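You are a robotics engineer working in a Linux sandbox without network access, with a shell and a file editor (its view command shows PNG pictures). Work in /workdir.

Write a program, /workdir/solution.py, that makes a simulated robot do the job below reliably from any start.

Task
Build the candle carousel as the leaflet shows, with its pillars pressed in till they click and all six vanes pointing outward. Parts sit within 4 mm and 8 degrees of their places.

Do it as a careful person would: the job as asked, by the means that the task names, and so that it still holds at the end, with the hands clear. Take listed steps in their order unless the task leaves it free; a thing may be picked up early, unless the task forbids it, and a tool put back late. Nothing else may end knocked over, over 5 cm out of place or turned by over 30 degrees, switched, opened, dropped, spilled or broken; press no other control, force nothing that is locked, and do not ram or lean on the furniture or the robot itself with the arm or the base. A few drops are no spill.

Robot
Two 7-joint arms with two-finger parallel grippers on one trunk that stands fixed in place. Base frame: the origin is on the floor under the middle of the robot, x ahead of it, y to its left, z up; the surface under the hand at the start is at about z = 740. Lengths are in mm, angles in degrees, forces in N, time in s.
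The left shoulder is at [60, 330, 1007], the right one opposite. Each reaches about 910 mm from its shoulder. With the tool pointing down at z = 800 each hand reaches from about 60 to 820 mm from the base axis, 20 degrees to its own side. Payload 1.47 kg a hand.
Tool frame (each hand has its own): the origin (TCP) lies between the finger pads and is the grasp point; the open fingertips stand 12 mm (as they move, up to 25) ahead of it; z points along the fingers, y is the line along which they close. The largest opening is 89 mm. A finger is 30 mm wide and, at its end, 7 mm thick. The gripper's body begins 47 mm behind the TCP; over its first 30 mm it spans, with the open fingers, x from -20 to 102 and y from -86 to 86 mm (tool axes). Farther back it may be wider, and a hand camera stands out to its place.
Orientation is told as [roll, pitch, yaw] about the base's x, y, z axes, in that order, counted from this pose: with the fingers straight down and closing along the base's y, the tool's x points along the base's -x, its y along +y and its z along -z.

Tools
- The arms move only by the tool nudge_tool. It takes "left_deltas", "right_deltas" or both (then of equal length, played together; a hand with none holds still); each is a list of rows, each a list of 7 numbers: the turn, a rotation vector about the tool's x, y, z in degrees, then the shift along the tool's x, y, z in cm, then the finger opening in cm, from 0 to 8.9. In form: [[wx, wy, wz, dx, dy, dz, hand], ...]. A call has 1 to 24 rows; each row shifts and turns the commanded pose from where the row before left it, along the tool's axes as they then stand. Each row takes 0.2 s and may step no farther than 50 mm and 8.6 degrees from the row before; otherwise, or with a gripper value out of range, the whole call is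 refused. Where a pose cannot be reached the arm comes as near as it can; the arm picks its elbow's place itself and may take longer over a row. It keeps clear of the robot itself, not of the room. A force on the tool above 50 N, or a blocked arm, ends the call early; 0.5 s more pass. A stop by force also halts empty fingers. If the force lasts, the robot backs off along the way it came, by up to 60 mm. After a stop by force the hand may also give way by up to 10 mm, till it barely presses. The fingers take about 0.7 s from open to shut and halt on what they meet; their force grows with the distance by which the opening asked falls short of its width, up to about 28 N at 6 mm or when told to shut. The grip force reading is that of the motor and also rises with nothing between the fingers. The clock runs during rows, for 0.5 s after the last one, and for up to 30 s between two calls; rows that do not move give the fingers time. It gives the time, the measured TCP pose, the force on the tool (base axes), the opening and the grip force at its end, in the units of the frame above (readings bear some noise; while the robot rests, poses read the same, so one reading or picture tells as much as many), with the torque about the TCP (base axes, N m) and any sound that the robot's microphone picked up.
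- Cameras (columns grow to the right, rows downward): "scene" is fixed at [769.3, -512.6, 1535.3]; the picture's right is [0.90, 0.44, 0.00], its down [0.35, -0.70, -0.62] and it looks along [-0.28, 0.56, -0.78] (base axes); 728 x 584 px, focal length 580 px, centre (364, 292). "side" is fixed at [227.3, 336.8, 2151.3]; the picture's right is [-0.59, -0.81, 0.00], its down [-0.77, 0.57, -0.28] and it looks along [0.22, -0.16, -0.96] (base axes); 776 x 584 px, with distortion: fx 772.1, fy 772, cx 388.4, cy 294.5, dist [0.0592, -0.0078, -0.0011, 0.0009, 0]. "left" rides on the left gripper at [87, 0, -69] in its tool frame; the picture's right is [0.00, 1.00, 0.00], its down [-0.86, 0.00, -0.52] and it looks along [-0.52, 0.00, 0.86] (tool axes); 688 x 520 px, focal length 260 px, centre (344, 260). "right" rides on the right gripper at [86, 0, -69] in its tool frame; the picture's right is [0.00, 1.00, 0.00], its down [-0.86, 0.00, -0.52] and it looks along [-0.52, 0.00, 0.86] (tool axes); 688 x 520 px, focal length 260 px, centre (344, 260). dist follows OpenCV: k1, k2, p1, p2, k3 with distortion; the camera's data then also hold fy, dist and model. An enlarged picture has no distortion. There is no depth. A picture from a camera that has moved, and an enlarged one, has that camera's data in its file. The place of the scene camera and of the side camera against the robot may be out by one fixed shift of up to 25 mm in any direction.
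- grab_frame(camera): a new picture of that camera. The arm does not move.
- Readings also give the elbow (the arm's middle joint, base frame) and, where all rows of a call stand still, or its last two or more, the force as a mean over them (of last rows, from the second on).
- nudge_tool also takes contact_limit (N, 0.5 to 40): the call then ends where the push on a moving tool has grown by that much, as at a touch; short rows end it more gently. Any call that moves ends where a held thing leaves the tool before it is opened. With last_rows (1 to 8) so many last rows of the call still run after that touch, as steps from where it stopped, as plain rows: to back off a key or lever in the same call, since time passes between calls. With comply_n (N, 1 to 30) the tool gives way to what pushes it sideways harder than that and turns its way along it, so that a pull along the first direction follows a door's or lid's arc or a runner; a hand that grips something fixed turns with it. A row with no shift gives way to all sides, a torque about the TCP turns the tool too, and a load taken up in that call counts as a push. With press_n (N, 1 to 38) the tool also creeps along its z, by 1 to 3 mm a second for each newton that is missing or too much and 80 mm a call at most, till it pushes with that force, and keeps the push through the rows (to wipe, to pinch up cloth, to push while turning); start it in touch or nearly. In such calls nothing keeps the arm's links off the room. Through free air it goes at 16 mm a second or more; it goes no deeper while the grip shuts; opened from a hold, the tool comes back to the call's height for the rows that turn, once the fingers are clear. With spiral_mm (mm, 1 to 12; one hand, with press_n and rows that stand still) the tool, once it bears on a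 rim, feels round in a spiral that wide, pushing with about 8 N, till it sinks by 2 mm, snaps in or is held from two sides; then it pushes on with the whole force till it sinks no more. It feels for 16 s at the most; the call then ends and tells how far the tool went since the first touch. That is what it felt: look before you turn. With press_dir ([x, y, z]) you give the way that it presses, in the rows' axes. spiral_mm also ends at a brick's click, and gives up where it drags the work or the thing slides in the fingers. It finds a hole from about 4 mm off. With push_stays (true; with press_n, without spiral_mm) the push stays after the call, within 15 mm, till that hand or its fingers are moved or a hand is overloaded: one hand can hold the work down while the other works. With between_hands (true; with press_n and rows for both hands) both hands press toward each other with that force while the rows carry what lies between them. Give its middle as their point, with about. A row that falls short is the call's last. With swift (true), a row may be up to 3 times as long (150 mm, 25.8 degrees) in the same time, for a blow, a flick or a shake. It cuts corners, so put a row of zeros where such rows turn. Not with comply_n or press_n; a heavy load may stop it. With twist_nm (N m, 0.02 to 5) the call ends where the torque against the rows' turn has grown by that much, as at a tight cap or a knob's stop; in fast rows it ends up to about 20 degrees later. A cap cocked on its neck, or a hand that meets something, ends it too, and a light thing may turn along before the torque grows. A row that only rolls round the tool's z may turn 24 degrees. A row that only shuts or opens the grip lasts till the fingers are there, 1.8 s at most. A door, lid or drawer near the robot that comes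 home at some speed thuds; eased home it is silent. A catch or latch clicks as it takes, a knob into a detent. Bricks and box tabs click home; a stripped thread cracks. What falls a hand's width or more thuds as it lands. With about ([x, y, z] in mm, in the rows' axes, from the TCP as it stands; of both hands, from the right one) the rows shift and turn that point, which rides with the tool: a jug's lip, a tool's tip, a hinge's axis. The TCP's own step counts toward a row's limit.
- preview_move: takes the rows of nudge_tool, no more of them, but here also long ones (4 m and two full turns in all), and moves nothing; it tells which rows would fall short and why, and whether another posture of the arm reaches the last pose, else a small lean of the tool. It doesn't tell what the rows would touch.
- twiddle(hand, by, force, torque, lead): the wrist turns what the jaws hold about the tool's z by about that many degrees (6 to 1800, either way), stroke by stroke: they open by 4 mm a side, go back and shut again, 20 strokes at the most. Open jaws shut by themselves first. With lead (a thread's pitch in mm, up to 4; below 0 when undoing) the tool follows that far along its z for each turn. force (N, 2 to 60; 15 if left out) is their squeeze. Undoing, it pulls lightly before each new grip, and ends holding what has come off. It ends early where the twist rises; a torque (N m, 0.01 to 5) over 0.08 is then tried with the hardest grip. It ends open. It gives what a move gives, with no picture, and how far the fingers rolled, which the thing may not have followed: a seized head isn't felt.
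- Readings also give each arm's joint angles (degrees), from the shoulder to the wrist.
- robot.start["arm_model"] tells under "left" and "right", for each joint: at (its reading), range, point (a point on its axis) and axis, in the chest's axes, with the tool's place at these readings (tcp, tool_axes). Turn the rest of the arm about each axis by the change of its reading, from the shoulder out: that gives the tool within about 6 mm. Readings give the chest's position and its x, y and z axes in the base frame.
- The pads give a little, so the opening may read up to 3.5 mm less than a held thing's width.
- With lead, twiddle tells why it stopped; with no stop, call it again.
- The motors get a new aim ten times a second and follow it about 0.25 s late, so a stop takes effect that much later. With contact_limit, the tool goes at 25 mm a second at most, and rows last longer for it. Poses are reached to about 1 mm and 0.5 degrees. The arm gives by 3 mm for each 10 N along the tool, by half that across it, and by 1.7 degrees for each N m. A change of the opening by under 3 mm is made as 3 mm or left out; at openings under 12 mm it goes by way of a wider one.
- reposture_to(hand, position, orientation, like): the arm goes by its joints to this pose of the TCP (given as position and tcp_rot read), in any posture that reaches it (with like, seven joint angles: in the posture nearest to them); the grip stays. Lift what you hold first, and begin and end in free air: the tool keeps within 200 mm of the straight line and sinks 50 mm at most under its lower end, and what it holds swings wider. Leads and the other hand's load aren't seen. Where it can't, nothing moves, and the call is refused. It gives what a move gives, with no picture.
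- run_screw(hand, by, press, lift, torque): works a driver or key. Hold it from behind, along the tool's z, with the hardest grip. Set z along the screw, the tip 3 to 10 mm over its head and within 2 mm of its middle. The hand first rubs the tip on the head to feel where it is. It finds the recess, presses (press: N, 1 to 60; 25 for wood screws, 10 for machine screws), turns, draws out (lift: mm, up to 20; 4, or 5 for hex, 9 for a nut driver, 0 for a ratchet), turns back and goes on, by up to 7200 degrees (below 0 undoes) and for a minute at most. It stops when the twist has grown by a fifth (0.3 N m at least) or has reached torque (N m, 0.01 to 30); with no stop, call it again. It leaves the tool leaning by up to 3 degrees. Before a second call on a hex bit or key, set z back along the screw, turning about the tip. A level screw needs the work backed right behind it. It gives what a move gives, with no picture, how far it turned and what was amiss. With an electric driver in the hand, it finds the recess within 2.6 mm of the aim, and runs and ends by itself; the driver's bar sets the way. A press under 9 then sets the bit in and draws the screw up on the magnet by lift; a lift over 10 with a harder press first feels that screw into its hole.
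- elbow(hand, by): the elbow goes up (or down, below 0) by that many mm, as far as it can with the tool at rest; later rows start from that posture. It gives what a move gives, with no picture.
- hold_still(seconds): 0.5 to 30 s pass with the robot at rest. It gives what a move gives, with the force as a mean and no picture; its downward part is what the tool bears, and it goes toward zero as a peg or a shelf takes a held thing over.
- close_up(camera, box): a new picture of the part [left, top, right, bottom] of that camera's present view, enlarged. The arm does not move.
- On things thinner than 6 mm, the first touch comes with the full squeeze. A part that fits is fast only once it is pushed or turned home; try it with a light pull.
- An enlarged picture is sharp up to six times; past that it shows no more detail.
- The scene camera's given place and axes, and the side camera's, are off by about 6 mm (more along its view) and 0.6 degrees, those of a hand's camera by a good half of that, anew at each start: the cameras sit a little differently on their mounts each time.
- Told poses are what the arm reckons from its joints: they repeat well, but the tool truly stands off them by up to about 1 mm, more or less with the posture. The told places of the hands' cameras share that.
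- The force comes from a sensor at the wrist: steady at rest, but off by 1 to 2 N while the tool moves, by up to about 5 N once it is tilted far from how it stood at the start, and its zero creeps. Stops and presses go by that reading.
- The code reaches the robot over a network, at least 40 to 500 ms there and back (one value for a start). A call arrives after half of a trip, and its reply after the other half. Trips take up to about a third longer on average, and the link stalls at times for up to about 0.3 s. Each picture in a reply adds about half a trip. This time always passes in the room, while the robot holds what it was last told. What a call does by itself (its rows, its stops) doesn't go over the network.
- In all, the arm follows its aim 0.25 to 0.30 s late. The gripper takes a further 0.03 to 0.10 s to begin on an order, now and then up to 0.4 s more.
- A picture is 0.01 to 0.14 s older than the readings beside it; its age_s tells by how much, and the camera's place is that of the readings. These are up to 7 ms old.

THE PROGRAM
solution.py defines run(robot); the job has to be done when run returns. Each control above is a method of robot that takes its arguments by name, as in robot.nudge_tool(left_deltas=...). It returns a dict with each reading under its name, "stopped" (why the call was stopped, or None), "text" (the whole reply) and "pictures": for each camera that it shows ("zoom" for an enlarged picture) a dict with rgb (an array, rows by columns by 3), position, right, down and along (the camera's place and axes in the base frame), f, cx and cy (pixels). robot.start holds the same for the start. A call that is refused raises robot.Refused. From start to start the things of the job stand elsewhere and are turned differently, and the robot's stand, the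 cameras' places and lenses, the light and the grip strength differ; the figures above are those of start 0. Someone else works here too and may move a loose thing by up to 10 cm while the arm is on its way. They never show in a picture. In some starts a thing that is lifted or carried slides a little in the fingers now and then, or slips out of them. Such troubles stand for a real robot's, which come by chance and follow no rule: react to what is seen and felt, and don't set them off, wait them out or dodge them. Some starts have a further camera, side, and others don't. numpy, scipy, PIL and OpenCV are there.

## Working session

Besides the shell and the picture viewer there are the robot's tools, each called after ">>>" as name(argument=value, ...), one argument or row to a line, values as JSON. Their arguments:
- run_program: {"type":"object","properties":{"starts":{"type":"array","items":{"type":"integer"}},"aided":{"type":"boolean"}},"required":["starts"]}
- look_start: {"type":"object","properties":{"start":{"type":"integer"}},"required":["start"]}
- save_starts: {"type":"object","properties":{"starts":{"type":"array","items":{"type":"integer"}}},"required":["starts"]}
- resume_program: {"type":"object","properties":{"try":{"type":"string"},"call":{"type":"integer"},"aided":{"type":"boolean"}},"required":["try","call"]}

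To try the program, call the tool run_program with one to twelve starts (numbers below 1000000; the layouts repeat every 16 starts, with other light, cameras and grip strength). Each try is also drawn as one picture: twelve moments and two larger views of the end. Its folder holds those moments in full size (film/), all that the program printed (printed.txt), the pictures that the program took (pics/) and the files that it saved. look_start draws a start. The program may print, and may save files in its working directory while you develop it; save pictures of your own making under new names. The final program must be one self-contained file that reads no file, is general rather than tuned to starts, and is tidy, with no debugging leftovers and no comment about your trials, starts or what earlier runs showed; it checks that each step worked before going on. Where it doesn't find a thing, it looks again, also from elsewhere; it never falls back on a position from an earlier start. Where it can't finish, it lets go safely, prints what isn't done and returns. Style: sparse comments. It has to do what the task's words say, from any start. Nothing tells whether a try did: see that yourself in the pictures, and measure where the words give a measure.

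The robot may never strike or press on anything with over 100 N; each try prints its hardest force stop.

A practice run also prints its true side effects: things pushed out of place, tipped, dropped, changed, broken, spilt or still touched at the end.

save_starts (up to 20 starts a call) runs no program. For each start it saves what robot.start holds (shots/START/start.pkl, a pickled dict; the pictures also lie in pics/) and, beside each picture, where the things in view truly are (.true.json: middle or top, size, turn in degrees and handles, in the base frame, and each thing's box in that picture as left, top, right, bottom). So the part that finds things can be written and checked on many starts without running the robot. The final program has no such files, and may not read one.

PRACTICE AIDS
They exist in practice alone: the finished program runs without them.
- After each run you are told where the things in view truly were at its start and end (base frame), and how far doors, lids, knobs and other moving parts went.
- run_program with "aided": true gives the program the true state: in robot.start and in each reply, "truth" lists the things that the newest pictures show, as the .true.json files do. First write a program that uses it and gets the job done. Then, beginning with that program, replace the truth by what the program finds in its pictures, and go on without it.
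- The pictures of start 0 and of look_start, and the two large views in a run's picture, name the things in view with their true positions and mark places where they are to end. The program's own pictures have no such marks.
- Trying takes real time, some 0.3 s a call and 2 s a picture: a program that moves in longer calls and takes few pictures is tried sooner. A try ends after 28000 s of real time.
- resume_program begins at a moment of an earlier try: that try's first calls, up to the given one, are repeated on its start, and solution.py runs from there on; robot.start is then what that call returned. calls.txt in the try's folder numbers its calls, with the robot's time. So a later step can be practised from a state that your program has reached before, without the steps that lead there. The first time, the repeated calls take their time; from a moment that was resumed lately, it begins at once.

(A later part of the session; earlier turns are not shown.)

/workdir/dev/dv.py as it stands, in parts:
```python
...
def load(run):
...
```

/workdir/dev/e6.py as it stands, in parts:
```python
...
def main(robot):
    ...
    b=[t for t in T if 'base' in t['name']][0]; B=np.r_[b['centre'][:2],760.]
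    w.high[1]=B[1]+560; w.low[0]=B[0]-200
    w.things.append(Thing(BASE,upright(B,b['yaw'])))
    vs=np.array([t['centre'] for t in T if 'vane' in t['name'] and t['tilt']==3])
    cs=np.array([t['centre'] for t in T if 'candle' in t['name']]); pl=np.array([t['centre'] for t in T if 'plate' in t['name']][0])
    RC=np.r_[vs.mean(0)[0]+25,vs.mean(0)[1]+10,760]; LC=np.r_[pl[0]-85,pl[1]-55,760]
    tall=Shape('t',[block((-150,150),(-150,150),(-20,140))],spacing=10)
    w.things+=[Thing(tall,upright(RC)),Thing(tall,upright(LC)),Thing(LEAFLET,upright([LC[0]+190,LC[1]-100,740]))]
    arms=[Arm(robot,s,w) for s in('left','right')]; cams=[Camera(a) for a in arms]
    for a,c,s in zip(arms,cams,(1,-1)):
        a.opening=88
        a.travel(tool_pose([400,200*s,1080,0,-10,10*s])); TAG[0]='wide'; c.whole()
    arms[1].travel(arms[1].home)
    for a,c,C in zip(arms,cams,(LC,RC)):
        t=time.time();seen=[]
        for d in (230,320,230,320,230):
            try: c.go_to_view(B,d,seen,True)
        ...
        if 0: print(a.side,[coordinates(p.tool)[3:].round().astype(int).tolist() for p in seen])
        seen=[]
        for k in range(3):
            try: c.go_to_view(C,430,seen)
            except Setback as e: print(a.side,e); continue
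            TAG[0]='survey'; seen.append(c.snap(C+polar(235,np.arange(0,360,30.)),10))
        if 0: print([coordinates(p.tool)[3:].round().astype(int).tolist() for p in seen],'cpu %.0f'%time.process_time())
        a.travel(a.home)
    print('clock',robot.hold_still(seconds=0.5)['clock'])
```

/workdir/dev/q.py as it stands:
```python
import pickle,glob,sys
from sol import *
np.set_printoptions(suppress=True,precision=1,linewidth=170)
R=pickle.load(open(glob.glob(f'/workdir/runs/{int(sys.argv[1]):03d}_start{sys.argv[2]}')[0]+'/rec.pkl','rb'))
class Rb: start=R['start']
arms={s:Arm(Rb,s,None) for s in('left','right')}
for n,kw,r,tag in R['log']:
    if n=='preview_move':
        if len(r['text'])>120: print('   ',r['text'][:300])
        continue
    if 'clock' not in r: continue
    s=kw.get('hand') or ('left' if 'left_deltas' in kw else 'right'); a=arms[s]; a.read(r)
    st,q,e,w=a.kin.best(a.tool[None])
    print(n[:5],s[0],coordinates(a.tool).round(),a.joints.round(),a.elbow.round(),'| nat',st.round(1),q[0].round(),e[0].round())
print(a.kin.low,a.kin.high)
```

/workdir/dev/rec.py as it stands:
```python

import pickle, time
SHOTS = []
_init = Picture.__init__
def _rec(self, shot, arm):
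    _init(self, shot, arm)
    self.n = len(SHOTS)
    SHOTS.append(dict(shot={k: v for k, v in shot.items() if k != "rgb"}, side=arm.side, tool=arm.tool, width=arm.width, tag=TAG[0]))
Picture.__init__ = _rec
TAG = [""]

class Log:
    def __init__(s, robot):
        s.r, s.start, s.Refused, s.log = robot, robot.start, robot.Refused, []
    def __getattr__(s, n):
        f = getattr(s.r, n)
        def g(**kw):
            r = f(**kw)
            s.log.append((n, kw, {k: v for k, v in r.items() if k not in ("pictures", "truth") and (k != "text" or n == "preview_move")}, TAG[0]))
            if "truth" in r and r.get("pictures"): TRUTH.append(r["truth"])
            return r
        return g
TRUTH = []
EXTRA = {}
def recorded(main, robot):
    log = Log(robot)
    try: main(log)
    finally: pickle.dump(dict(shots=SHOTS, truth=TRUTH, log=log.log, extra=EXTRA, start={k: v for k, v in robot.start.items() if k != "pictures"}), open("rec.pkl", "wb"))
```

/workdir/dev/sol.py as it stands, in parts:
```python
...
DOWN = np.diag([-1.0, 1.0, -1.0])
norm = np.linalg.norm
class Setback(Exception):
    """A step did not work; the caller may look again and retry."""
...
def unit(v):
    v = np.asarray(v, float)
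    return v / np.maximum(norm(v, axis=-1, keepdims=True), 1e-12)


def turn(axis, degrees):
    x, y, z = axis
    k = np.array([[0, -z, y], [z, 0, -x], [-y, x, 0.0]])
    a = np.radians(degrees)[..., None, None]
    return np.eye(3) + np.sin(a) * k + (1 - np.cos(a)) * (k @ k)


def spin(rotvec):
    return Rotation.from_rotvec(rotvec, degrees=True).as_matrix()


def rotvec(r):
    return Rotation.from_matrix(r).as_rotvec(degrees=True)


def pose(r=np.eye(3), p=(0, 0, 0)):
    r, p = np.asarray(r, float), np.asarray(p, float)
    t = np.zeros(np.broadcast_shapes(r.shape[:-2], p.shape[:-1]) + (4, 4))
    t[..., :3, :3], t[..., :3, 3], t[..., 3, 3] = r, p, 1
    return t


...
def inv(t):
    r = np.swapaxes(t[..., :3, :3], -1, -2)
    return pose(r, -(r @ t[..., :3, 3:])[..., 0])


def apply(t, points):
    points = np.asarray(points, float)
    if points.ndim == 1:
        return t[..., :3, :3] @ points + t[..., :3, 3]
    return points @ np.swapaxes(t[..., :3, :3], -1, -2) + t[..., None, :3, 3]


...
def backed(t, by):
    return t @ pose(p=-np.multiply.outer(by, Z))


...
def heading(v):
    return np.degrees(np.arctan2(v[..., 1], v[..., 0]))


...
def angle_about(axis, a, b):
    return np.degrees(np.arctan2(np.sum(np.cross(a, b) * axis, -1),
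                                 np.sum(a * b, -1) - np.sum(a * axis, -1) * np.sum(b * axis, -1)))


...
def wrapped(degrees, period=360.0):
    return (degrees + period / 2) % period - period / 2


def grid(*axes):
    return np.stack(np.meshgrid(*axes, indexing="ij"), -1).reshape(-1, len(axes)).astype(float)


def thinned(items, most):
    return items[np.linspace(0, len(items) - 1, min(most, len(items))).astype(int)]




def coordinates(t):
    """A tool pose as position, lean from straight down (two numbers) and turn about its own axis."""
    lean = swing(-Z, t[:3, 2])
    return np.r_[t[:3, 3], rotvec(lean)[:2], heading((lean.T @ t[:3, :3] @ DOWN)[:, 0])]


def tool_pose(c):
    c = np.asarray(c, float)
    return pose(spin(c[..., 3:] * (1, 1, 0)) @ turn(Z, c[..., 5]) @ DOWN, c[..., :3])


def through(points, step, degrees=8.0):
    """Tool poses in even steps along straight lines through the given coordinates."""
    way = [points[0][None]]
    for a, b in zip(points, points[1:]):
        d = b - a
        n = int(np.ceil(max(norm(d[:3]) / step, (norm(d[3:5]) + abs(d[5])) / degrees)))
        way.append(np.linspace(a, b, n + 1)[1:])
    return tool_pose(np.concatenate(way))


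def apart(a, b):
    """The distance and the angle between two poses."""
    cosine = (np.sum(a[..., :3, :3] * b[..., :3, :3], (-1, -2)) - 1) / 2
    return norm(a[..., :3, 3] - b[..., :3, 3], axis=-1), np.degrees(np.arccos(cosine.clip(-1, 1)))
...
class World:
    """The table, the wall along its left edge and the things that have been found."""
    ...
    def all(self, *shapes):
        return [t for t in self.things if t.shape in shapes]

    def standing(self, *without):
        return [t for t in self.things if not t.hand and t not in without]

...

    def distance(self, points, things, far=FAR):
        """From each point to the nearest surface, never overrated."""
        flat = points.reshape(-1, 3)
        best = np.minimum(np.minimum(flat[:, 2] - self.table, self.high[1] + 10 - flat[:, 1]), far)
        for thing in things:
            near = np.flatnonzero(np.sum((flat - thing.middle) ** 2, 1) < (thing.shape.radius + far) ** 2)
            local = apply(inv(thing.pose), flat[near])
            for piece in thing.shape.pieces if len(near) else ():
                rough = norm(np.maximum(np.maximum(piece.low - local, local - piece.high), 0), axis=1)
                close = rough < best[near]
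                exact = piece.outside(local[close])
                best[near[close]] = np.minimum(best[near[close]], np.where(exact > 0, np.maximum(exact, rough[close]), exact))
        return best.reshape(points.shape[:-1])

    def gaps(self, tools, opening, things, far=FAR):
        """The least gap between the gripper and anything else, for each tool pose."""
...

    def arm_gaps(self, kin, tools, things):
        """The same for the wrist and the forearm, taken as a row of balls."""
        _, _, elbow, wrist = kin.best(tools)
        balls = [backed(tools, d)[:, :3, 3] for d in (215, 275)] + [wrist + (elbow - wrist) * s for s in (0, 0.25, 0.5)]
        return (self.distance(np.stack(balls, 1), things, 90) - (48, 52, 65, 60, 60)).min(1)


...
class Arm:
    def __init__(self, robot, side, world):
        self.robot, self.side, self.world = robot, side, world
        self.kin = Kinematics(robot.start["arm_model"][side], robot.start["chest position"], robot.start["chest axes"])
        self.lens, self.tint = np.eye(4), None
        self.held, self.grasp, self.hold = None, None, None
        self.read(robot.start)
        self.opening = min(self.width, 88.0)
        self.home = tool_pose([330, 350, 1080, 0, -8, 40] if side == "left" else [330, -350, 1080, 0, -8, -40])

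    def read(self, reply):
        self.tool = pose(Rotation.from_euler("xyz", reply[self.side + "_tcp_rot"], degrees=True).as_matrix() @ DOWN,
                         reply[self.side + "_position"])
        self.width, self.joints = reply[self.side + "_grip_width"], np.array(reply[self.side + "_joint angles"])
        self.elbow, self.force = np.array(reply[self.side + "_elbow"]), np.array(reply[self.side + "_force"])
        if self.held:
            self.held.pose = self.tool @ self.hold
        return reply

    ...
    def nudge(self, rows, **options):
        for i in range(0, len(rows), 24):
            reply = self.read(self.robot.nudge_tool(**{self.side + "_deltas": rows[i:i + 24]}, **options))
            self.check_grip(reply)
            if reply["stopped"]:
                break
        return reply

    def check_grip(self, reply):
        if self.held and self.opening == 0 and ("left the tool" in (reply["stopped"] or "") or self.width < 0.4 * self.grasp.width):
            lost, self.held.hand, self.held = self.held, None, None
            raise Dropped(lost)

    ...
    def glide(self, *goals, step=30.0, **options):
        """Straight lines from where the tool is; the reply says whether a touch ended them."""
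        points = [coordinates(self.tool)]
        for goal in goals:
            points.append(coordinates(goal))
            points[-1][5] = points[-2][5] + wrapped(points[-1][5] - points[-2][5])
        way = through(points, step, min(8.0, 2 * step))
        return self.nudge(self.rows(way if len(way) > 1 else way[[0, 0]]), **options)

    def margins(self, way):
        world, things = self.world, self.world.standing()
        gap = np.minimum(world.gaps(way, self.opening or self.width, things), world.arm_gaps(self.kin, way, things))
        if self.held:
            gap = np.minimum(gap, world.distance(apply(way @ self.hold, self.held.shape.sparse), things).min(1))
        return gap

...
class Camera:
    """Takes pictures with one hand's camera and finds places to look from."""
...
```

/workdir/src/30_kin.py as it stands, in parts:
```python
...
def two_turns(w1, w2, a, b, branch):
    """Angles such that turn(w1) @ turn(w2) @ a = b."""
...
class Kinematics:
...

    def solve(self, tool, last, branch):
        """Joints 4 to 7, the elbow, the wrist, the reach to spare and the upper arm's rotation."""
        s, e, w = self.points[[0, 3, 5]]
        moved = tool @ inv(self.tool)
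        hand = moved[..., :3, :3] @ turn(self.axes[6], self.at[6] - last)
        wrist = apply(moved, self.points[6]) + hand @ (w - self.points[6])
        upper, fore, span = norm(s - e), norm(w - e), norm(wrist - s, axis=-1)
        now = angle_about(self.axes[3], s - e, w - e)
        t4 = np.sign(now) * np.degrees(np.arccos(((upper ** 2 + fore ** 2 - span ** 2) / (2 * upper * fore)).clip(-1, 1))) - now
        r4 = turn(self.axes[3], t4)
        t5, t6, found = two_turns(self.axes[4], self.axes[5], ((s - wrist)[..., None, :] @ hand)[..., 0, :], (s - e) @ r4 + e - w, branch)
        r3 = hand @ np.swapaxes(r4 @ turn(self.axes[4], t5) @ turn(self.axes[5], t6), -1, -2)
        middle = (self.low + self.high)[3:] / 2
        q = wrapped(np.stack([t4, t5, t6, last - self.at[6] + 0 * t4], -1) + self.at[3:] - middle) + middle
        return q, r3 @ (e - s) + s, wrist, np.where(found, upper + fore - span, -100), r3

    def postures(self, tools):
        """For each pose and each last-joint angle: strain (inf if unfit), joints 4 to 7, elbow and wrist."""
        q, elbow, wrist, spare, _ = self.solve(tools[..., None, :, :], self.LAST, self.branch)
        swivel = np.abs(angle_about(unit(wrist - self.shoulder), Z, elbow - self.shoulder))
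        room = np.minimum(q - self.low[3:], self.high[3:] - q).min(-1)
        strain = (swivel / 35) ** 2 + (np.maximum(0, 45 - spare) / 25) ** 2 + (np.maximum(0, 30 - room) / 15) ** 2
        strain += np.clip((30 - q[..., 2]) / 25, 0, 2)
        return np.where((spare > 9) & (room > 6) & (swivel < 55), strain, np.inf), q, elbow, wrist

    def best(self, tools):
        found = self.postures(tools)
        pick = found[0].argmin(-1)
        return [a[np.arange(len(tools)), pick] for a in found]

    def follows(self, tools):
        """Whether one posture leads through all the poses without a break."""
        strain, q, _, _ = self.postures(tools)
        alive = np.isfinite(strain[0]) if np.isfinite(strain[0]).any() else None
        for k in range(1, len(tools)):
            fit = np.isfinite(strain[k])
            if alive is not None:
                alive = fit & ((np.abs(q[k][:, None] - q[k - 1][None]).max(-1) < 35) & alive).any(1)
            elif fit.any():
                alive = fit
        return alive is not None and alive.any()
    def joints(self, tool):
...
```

View /workdir/runs/011_start4/film.png

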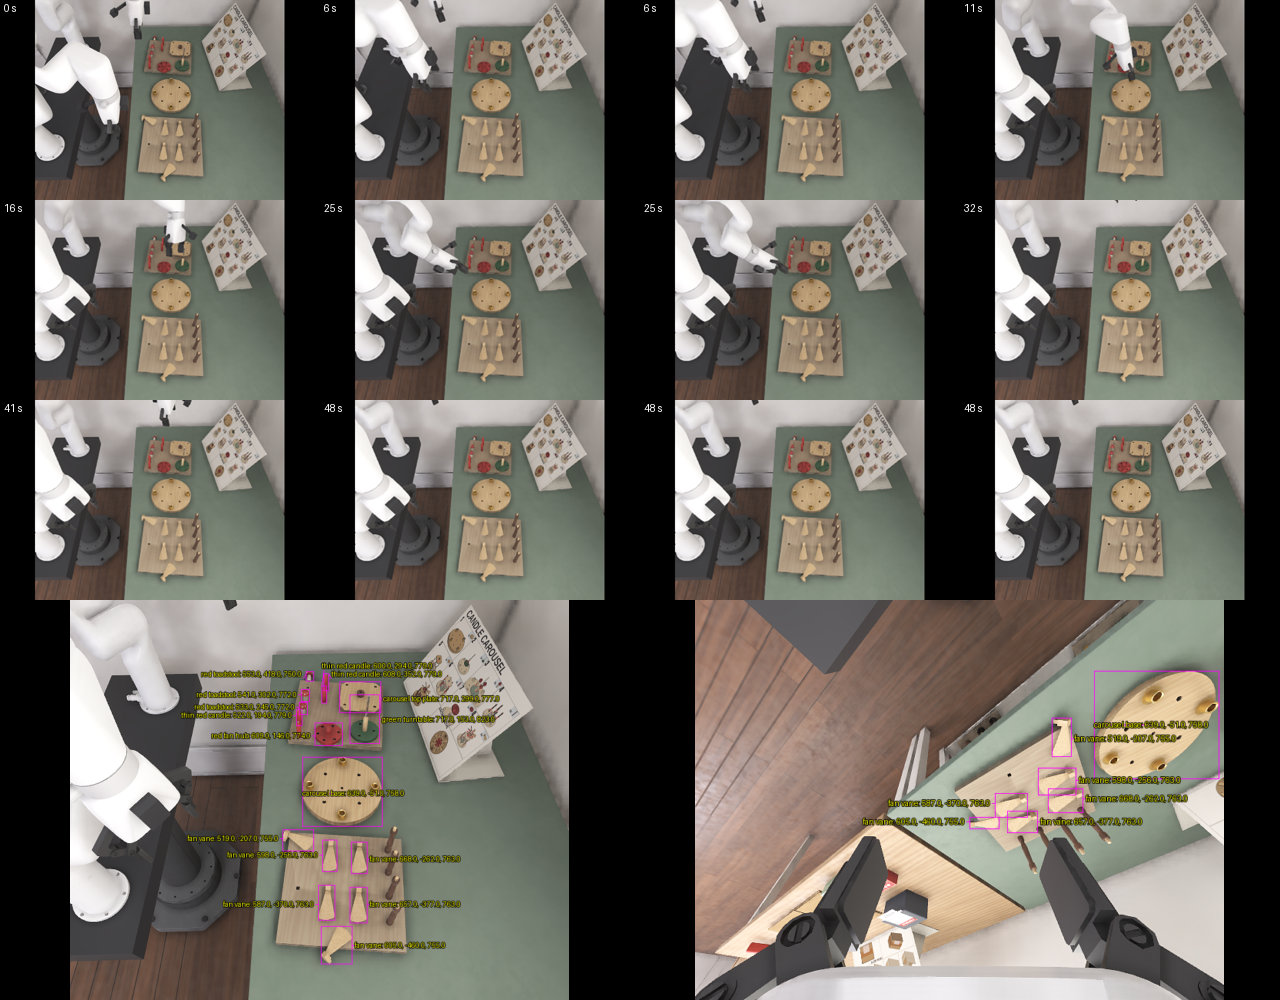

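```bash
cd /workdir/dev; cat > dls.py <<'E'
import pickle,glob,sys
from sol import *
np.set_printoptions(suppress=True,precision=1,linewidth=170)
def fk(k,q):
    T=np.eye(4); P=[];A=[]
    for p,a,d in zip(k.points,k.axes,q-k.at):
        P.append(apply(T,p));A.append(T[:3,:3]@a)
        r=turn(a,d); T=T@pose(r,p-r@p)
    return T@k.tool,np.array(P),np.array(A)
def sim(k,q,way,gain=0,lim=0,zone=30,w=np.ones(7),rest=None):
    q=q.copy()
    for goal in way[1:]:
        for it in range(3):
            T,P,A=fk(k,q)
            J=np.r_[np.cross(A,T[:3,3]-P).T/300,A.T]
            e=np.r_[(goal[:3,3]-T[:3,3])/300,np.radians(rotvec(goal[:3,:3]@T[:3,:3].T))]
            Ji=(J*w).T@np.linalg.inv((J*w)@J.T+1e-4*np.eye(6))
            z=lim*(np.maximum(0,zone-(q-k.low))-np.maximum(0,zone-(k.high-q)))+gain*(((k.low+k.high)/2 if rest is None else rest)-q)
            q=np.clip(q+np.degrees(Ji@e)+(z-Ji@(J@z)),k.low,k.high)
    return q
moves=[]
for d in sorted(glob.glob('/workdir/runs/011_*')):
    R=pickle.load(open(d+'/rec.pkl','rb'))
    class Rb: start=R['start']
    arms={s:Arm(Rb,s,None) for s in('left','right')}
    for n,kw,r,tag in R['log']:
        if 'clock' not in r: continue
        s=kw.get('hand') or ('left' if 'left_deltas' in kw else 'right'); a=arms[s]
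        q0,T0=a.joints,a.tool; a.read(r)
        if n=='nudge_tool' and not r['stopped']:
            way=[T0]
            for row in kw[s+'_deltas']: way.append(way[-1]@pose(spin(row[:3]),np.array(row[3:6])*10))
            moves.append((a.kin,q0,way,a.joints,a.elbow,np.array(R['start'][s+'_joint angles'])))
if __name__=='__main__':
  print(len(moves))
  for name,kw in dict(plain={},lim=dict(lim=0.05),lim2=dict(lim=0.2),lim3=dict(lim=0.05,zone=50),mid=dict(gain=0.003),mid2=dict(gain=0.01),start=dict(gain=0.005,rest=1)).items():
    E=[]
    for k,q0,way,q1,e1,qs in moves[::2]:
        kk=dict(kw)
        if 'rest' in kk: kk['rest']=qs
        q=sim(k,q0,way,**kk); E.append([np.abs(q-q1).max(),norm(fk(k,q)[1][3]-e1)])
    print(name,np.percentile(E,[25,50,75,90,100],axis=0).T.round())
E
python3 dls.py
```

```text
176
plain [[  1.   1.   2.   4.  28.]
 [  1.   2.   4.  10. 109.]]
lim [[ 1.  1.  2.  4. 16.]
 [ 1.  2.  4. 11. 87.]]
lim2 [[ 1.  1.  2.  4.  9.]
 [ 1.  3.  4. 11. 36.]]
lim3 [[ 1.  1.  2.  3. 14.]
 [ 2.  3.  5. 11. 76.]]
mid [[  1.   2.   4.   6.  43.]
 [  1.   4.   8.  17. 104.]]
mid2 [[  2.   5.  10.  15. 146.]
 [  3.  10.  17.  42. 382.]]
start [[  1.   4.  11.  17. 142.]
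 [  3.   6.  17.  37. 401.]]
```

```bash
cd /workdir; python3 - <<'E'
s=open('src/30_kin.py').read()
a=s.index('    def solve')
s=s[:a]+'''    def solve(self, tool, last, branch):
        """Joints 4 to 7, the elbow, the wrist and the reach to spare."""
        s, e, w = self.points[[0, 3, 5]]
        moved = tool @ inv(self.tool)
        hand = moved[..., :3, :3] @ turn(self.axes[6], self.at[6] - last)
        wrist = apply(moved, self.points[6]) + hand @ (w - self.points[6])
        upper, fore, span = norm(s - e), norm(w - e), norm(wrist - s, axis=-1)
        now = angle_about(self.axes[3], s - e, w - e)
        t4 = np.sign(now) * np.degrees(np.arccos(((upper ** 2 + fore ** 2 - span ** 2) / (2 * upper * fore)).clip(-1, 1))) - now
        r4 = turn(self.axes[3], t4)
        t5, t6, found = two_turns(self.axes[4], self.axes[5], ((s - wrist)[..., None, :] @ hand)[..., 0, :], (s - e) @ r4 + e - w, branch)
        r3 = hand @ np.swapaxes(r4 @ turn(self.axes[4], t5) @ turn(self.axes[5], t6), -1, -2)
        middle = (self.low + self.high)[3:] / 2
        q = wrapped(np.stack([t4, t5, t6, last - self.at[6] + 0 * t4], -1) + self.at[3:] - middle) + middle
        return q, r3 @ (e - s) + s, wrist, np.where(found, upper + fore - span, -100)

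    def swivel(self, elbow, wrist):
        return np.abs(angle_about(unit(wrist - self.shoulder), Z, elbow - self.shoulder))

    def best(self, tools):
        """The easiest posture for each pose: its strain (inf if there is none), joints 4 to 7, elbow and wrist."""
        q, elbow, wrist, spare = self.solve(tools[:, None], self.LAST, self.branch)
        swivel, room = self.swivel(elbow, wrist), np.minimum(q - self.low[3:], self.high[3:] - q).min(-1)
        strain = (swivel / 20) ** 2 + (np.maximum(0, 50 - spare) / 22) ** 2 + (np.maximum(0, 35 - room) / 15) ** 2
        strain = np.where((spare > 12) & (room > 10) & (swivel < 35), strain + np.clip((30 - q[..., 2]) / 25, 0, 2), np.inf)
        return [a[np.arange(len(tools)), strain.argmin(-1)] for a in (strain, q, elbow, wrist)]

    def natural(self, tool):
        _, q, _, wrist = self.best(tool[None])
        return np.r_[-heading(wrist[0] - self.shoulder), 0, 0, q[0]]

    def forward(self, q):
        """The tool's pose, and a point and the direction of each joint's axis."""
        t, points, axes = np.eye(4) + np.zeros(q.shape[:-1] + (1, 1)), [], []
        for i, (point, axis) in enumerate(zip(self.points, self.axes)):
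            points.append(apply(t, point))
            axes.append(t[..., :3, :3] @ axis)
            r = turn(axis, q[..., i] - self.at[i])
            t = t @ pose(r, point - r @ point)
        return t @ self.tool, np.stack(points, -2), np.stack(axes, -2)

    def track(self, ways, joints):
        """The joints along ways of equal length, moved as little as can be, and how far the tool strays."""
        q, passed, stray = np.tile(joints, (len(ways), 1)), [], np.zeros(len(ways))
        for goal in np.swapaxes(ways, 0, 1):
            for _ in range(2):
                tool, points, axes = self.forward(q)
                rates = np.concatenate([np.cross(axes, tool[:, None, :3, 3] - points) / 300, axes], -1)
                error = np.c_[(goal - tool)[:, :3, 3] / 300, np.cross(tool[:, :3, :3], goal[:, :3, :3], axis=1).sum(-1) / 2]
                ease = np.radians(0.25 * (np.maximum(0, 30 - q + self.low) - np.maximum(0, 30 + q - self.high)))
                wanted = error - np.einsum("njk,nj->nk", rates, ease)
                step = rates @ np.linalg.solve(np.swapaxes(rates, 1, 2) @ rates + 1e-4 * np.eye(6), wanted[..., None])
                q = np.clip(q + np.degrees(step[..., 0] + ease).clip(-40, 40), self.low, self.high)
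            passed.append(q)
            stray = np.maximum(stray, 300 * norm(error, axis=1))
        return np.stack(passed, 1), stray
'''
open('src/30_kin.py','w').write(s)
s=open('src/40_world.py').read()
s=s[:s.index('    def arm_gaps')].rstrip()+'\n'
s=s.replace('''    def distance(self''','''    def from_wall(self, points):
        return self.high[1] + 10 - points[..., 1]

    def distance(self''').replace("self.high[1] + 10 - flat[:, 1]","self.from_wall(flat)")
open('src/40_world.py','w').write(s)
s=open('src/50_arm.py').read()
a=s.index('    def margins')
s=s[:a]+'''    def balls(self, tools):
        """The centres of a row of balls from the hand to the elbow."""
        _, _, elbow, wrist = self.kin.best(tools)
        return np.stack([backed(tools, d)[:, :3, 3] for d in (110, 215, 275)] + [wrist + (elbow - wrist) * s for s in (0, 0.3, 0.6, 1)], 1)

    def link_gaps(self, tools, things, other):
        """The least gap of wrist and forearm from the things and from the other arm, whose tool is at `other`."""
        mine, theirs = self.balls(tools), self.other.balls(other[None])[0]
        gap = (self.world.distance(mine[:, 1:-1], things, 100) - (48, 52, 65, 65, 65)).min(1)
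        return np.minimum(gap, norm(mine[:, :, None] - theirs, axis=-1).min((1, 2)) - 150)

    def margins(self, way):
        world, things = self.world, self.world.standing()
        gap = np.minimum(world.gaps(way, self.opening or self.width, things), self.link_gaps(way, things, self.other.tool))
        if self.held:
            gap = np.minimum(gap, world.distance(apply(way @ self.hold, self.held.shape.sparse), things).min(1))
        return gap

    def ways(self, start, goal, joints):
        """The ways that the arm can follow, as lists of coordinates, the short, low and easy ones first."""
        a, options, costs = coordinates(start), [], []
        for extra in (0, 360, -360):
            b = coordinates(goal)
            b[5] = a[5] + wrapped(b[5] - a[5]) + extra
            for lift, s, upright_turn in grid((-1, 0, 30, 65, 105, 150, 200), (0, 0.3), (0, 1)) if abs(b[5] - a[5]) < 380 else ():
                via = np.array([a + (b - a) * s, b + (a - b) * s])
                if lift >= 0:
                    via[:, 2] = max(a[2], b[2]) + lift
                if upright_turn:
                    via[:, 3:] = (*a[3:5] * 0.3, a[5]), (*b[3:5] * 0.3, b[5])
                if lift >= 0 or s == 0:
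                    options.append([a, *via, b])
                    costs.append(abs(b[5] - a[5]) + 0.5 * lift - s + upright_turn * (2 + norm(a[3:5]) + norm(b[3:5])))
        n = 12 + int(apart(start, goal)[0] / 25)
        even = [thinned(np.repeat(through(points, 20, 4), 8, axis=0), n + 16) for points in options]
        q, stray = self.kin.track(np.array(even), joints)
        points = self.kin.forward(q[:, -1])[1]
        room = np.minimum(q - self.kin.low, self.kin.high - q).min(-1)
        costs += 4 * np.maximum(0, self.kin.swivel(points[:, 3], points[:, 5]) - 25) + 6 * np.maximum(0, 20 - room[:, -1])
        costs += 3 * np.maximum(0, np.abs(q[:, -1, 4]) - 80)
        return [options[i] for i in np.argsort(costs) if stray[i] < 25 and room[i].min() > min(3, room[i, 0] - 1)]

    def free(self, points, margin):
        """Whether the way keeps the margin, which it may give up near its two ends."""
        way = through(points, 14.0, 5.0)
        gap = self.margins(way)
        gone = np.r_[0, np.cumsum(np.add(*apart(way[:-1], way[1:])))]
        return np.all(gap >= np.minimum(margin, np.minimum(gap[0] + 0.1 * gone, gap[-1] + 0.1 * (gone[-1] - gone)) - 1.5))

    def route(self, goal):
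        options, refused = self.ways(self.tool, goal, self.joints), []
        for margin in (20, 10):
            for i, points in enumerate(options):
                if len(refused) < 6 and i not in refused and self.free(points, margin):
                    way = through(points, 36.0 if self.held else 46.0)
                    if not any("fall short" in key for key in self.robot.preview_move(**{self.side + "_deltas": self.rows(thinned(way, 25))})):
                        return way
                    refused.append(i)
        return None

    def raise_elbow(self):
        points = self.kin.forward(self.joints)[1]
        strain, _, elbow, _ = self.kin.best(self.tool[None])
        if np.isfinite(strain[0]) and self.kin.swivel(points[3], points[5]) > 14 and elbow[0, 2] > points[3, 2] + 3:
            self.check_grip(self.read(self.robot.elbow(hand=self.side, by=float(elbow[0, 2] - points[3, 2] + 3))))

    def follow(self, way):
        """Plays the way, with a pause to raise the elbow wherever it would swing out to the wall."""
        rows = self.rows(way)
        while rows:
            elbows = self.kin.forward(self.kin.track(way[None, -len(rows):], self.joints)[0][0])[1][:, 3]
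            close = self.world.from_wall(elbows) < 140
            n = max(2, close.argmax()) if close.any() else 24
            stopped, rows = self.nudge(rows[:n])["stopped"], rows[n:]
            if stopped:
                raise Setback("the %s hand was stopped: %s" % (self.side, stopped))
            if close.any():
                self.raise_elbow()

    def unwind(self, yaw):
        """Goes by the joints to the natural posture, high over this hand's side of the table."""
        place, here = np.array([max(self.world.low[0] + 70, 430), 170 * np.sign(self.home[1, 3]), 1060]), coordinates(self.tool)
        for lean, extra in grid((0, 1), (0, 60, -60)):
            way = self.route(tool_pose(np.r_[place, here[3:5] * lean, here[5] + extra]))
            if way is not None:
                self.follow(way)
                break
        for extra in (0, 45, -45, 90, -90, 180) if self.tool[2, 3] > 1000 else ():
            goal = tool_pose(np.r_[place, 0, 0, yaw + extra])
            if self.kin.best(goal[None])[0][0] < 1.5:
                try:
                    return self.check_grip(self.read(self.robot.reposture_to(
                        hand=self.side, position=place.tolist(), like=self.kin.natural(goal).tolist(),
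                        orientation=Rotation.from_matrix(goal[:3, :3] @ DOWN).as_euler("xyz", degrees=True).tolist())))
                except self.robot.Refused:
                    continue

    def travel(self, goal):
        self.raise_elbow()
        twisted = abs(self.joints[4]) > 110 and self.joints[5] < 0 and not self.held
        way = None if twisted else self.route(goal)
        if way is None:
            print("unwind", self.side, self.joints.round(), coordinates(self.tool).round(), coordinates(goal).round())
            self.unwind(coordinates(goal)[5])
            way = self.route(goal)
        if way is None:
            raise Setback("no free way for the %s hand" % self.side)
        self.follow(way)
        if max(apart(self.tool, goal)) > 4:
            raise Setback("the %s hand fell short" % self.side)
'''
s=s.replace("self.nudge(self.rows(way if len(way) > 1 else way[[0, 0]]), **options)","self.nudge(self.rows(through(points, step, min(8.0, 2 * step))), **options)").replace("        way = through(points, step, min(8.0, 2 * step))\n","")
s=s.replace("self.held, self.grasp, self.hold = None, None, None","self.other, self.held, self.grasp, self.hold = None, None, None, None")
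s=s.replace("[330, 350, 1080, 0, -8, 40] if side == \"left\" else [330, -350, 1080, 0, -8, -40]","[400, 350, 1110, 0, -8, 60] if side == \"left\" else [400, -400, 1110, 0, -8, -60]")
s=s.replace("        self.elbow, self.force = np.array(reply[self.side + \"_elbow\"]), np.array(reply[self.side + \"_force\"])\n","        self.force = np.array(reply[self.side + \"_force\"])\n")
open('src/50_arm.py','w').write(s)
s=open('src/10_geom.py').read()
s=s.replace('''    return tool_pose(np.concatenate(way))''','''    return tool_pose(np.concatenate(way if sum(map(len, way)) > 1 else way * 2))''')
open('src/10_geom.py','w').write(s)
s=open('dev/e6.py').read()
s=s.replace("cams=[Camera(a) for a in arms]","cams=[Camera(a) for a in arms]; arms[0].other,arms[1].other=arms[::-1]")
s=s.replace("    print('clock'","    print('cpu %.0f'%time.process_time())\n    if 0: print('clock'")
open('dev/e6.py','w').write(s)
E
sed -i 's/a.joints.round(),a.elbow.round()/a.joints.round(),np.round(r[s+"_elbow"])/' dev/q.py
./build.sh dev/rec.py dev/e6.py; cd dev; python3 - <<'E'
import pickle,time
from sol import *
R=pickle.load(open('/workdir/runs/011_start4/rec.pkl','rb'))
class Rb: start=R['start']
w=World(); a=Arm(Rb,'right',w); b=Arm(Rb,'left',w); a.other=b
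t=time.time(); o=a.ways(a.tool,tool_pose([400,-200,1080,0,-10,-10]),a.joints); print(len(o),time.time()-t,np.round(o[0]),a.joints)
t=time.time(); print(a.free(o[0],20),time.time()-t)
E
```

```text
52 0.03969526290893555 [[ 420. -329. 1013.    0.    0.    0.]
 [ 420. -329. 1080.    0.    0.    0.]
 [ 400. -200. 1080.    0.  -10.  -10.]
 [ 400. -200. 1080.    0.  -10.  -10.]] [-59.2 -36.5  47.  130.2  26.5  78.  155.6]
True 0.0025169849395751953
```

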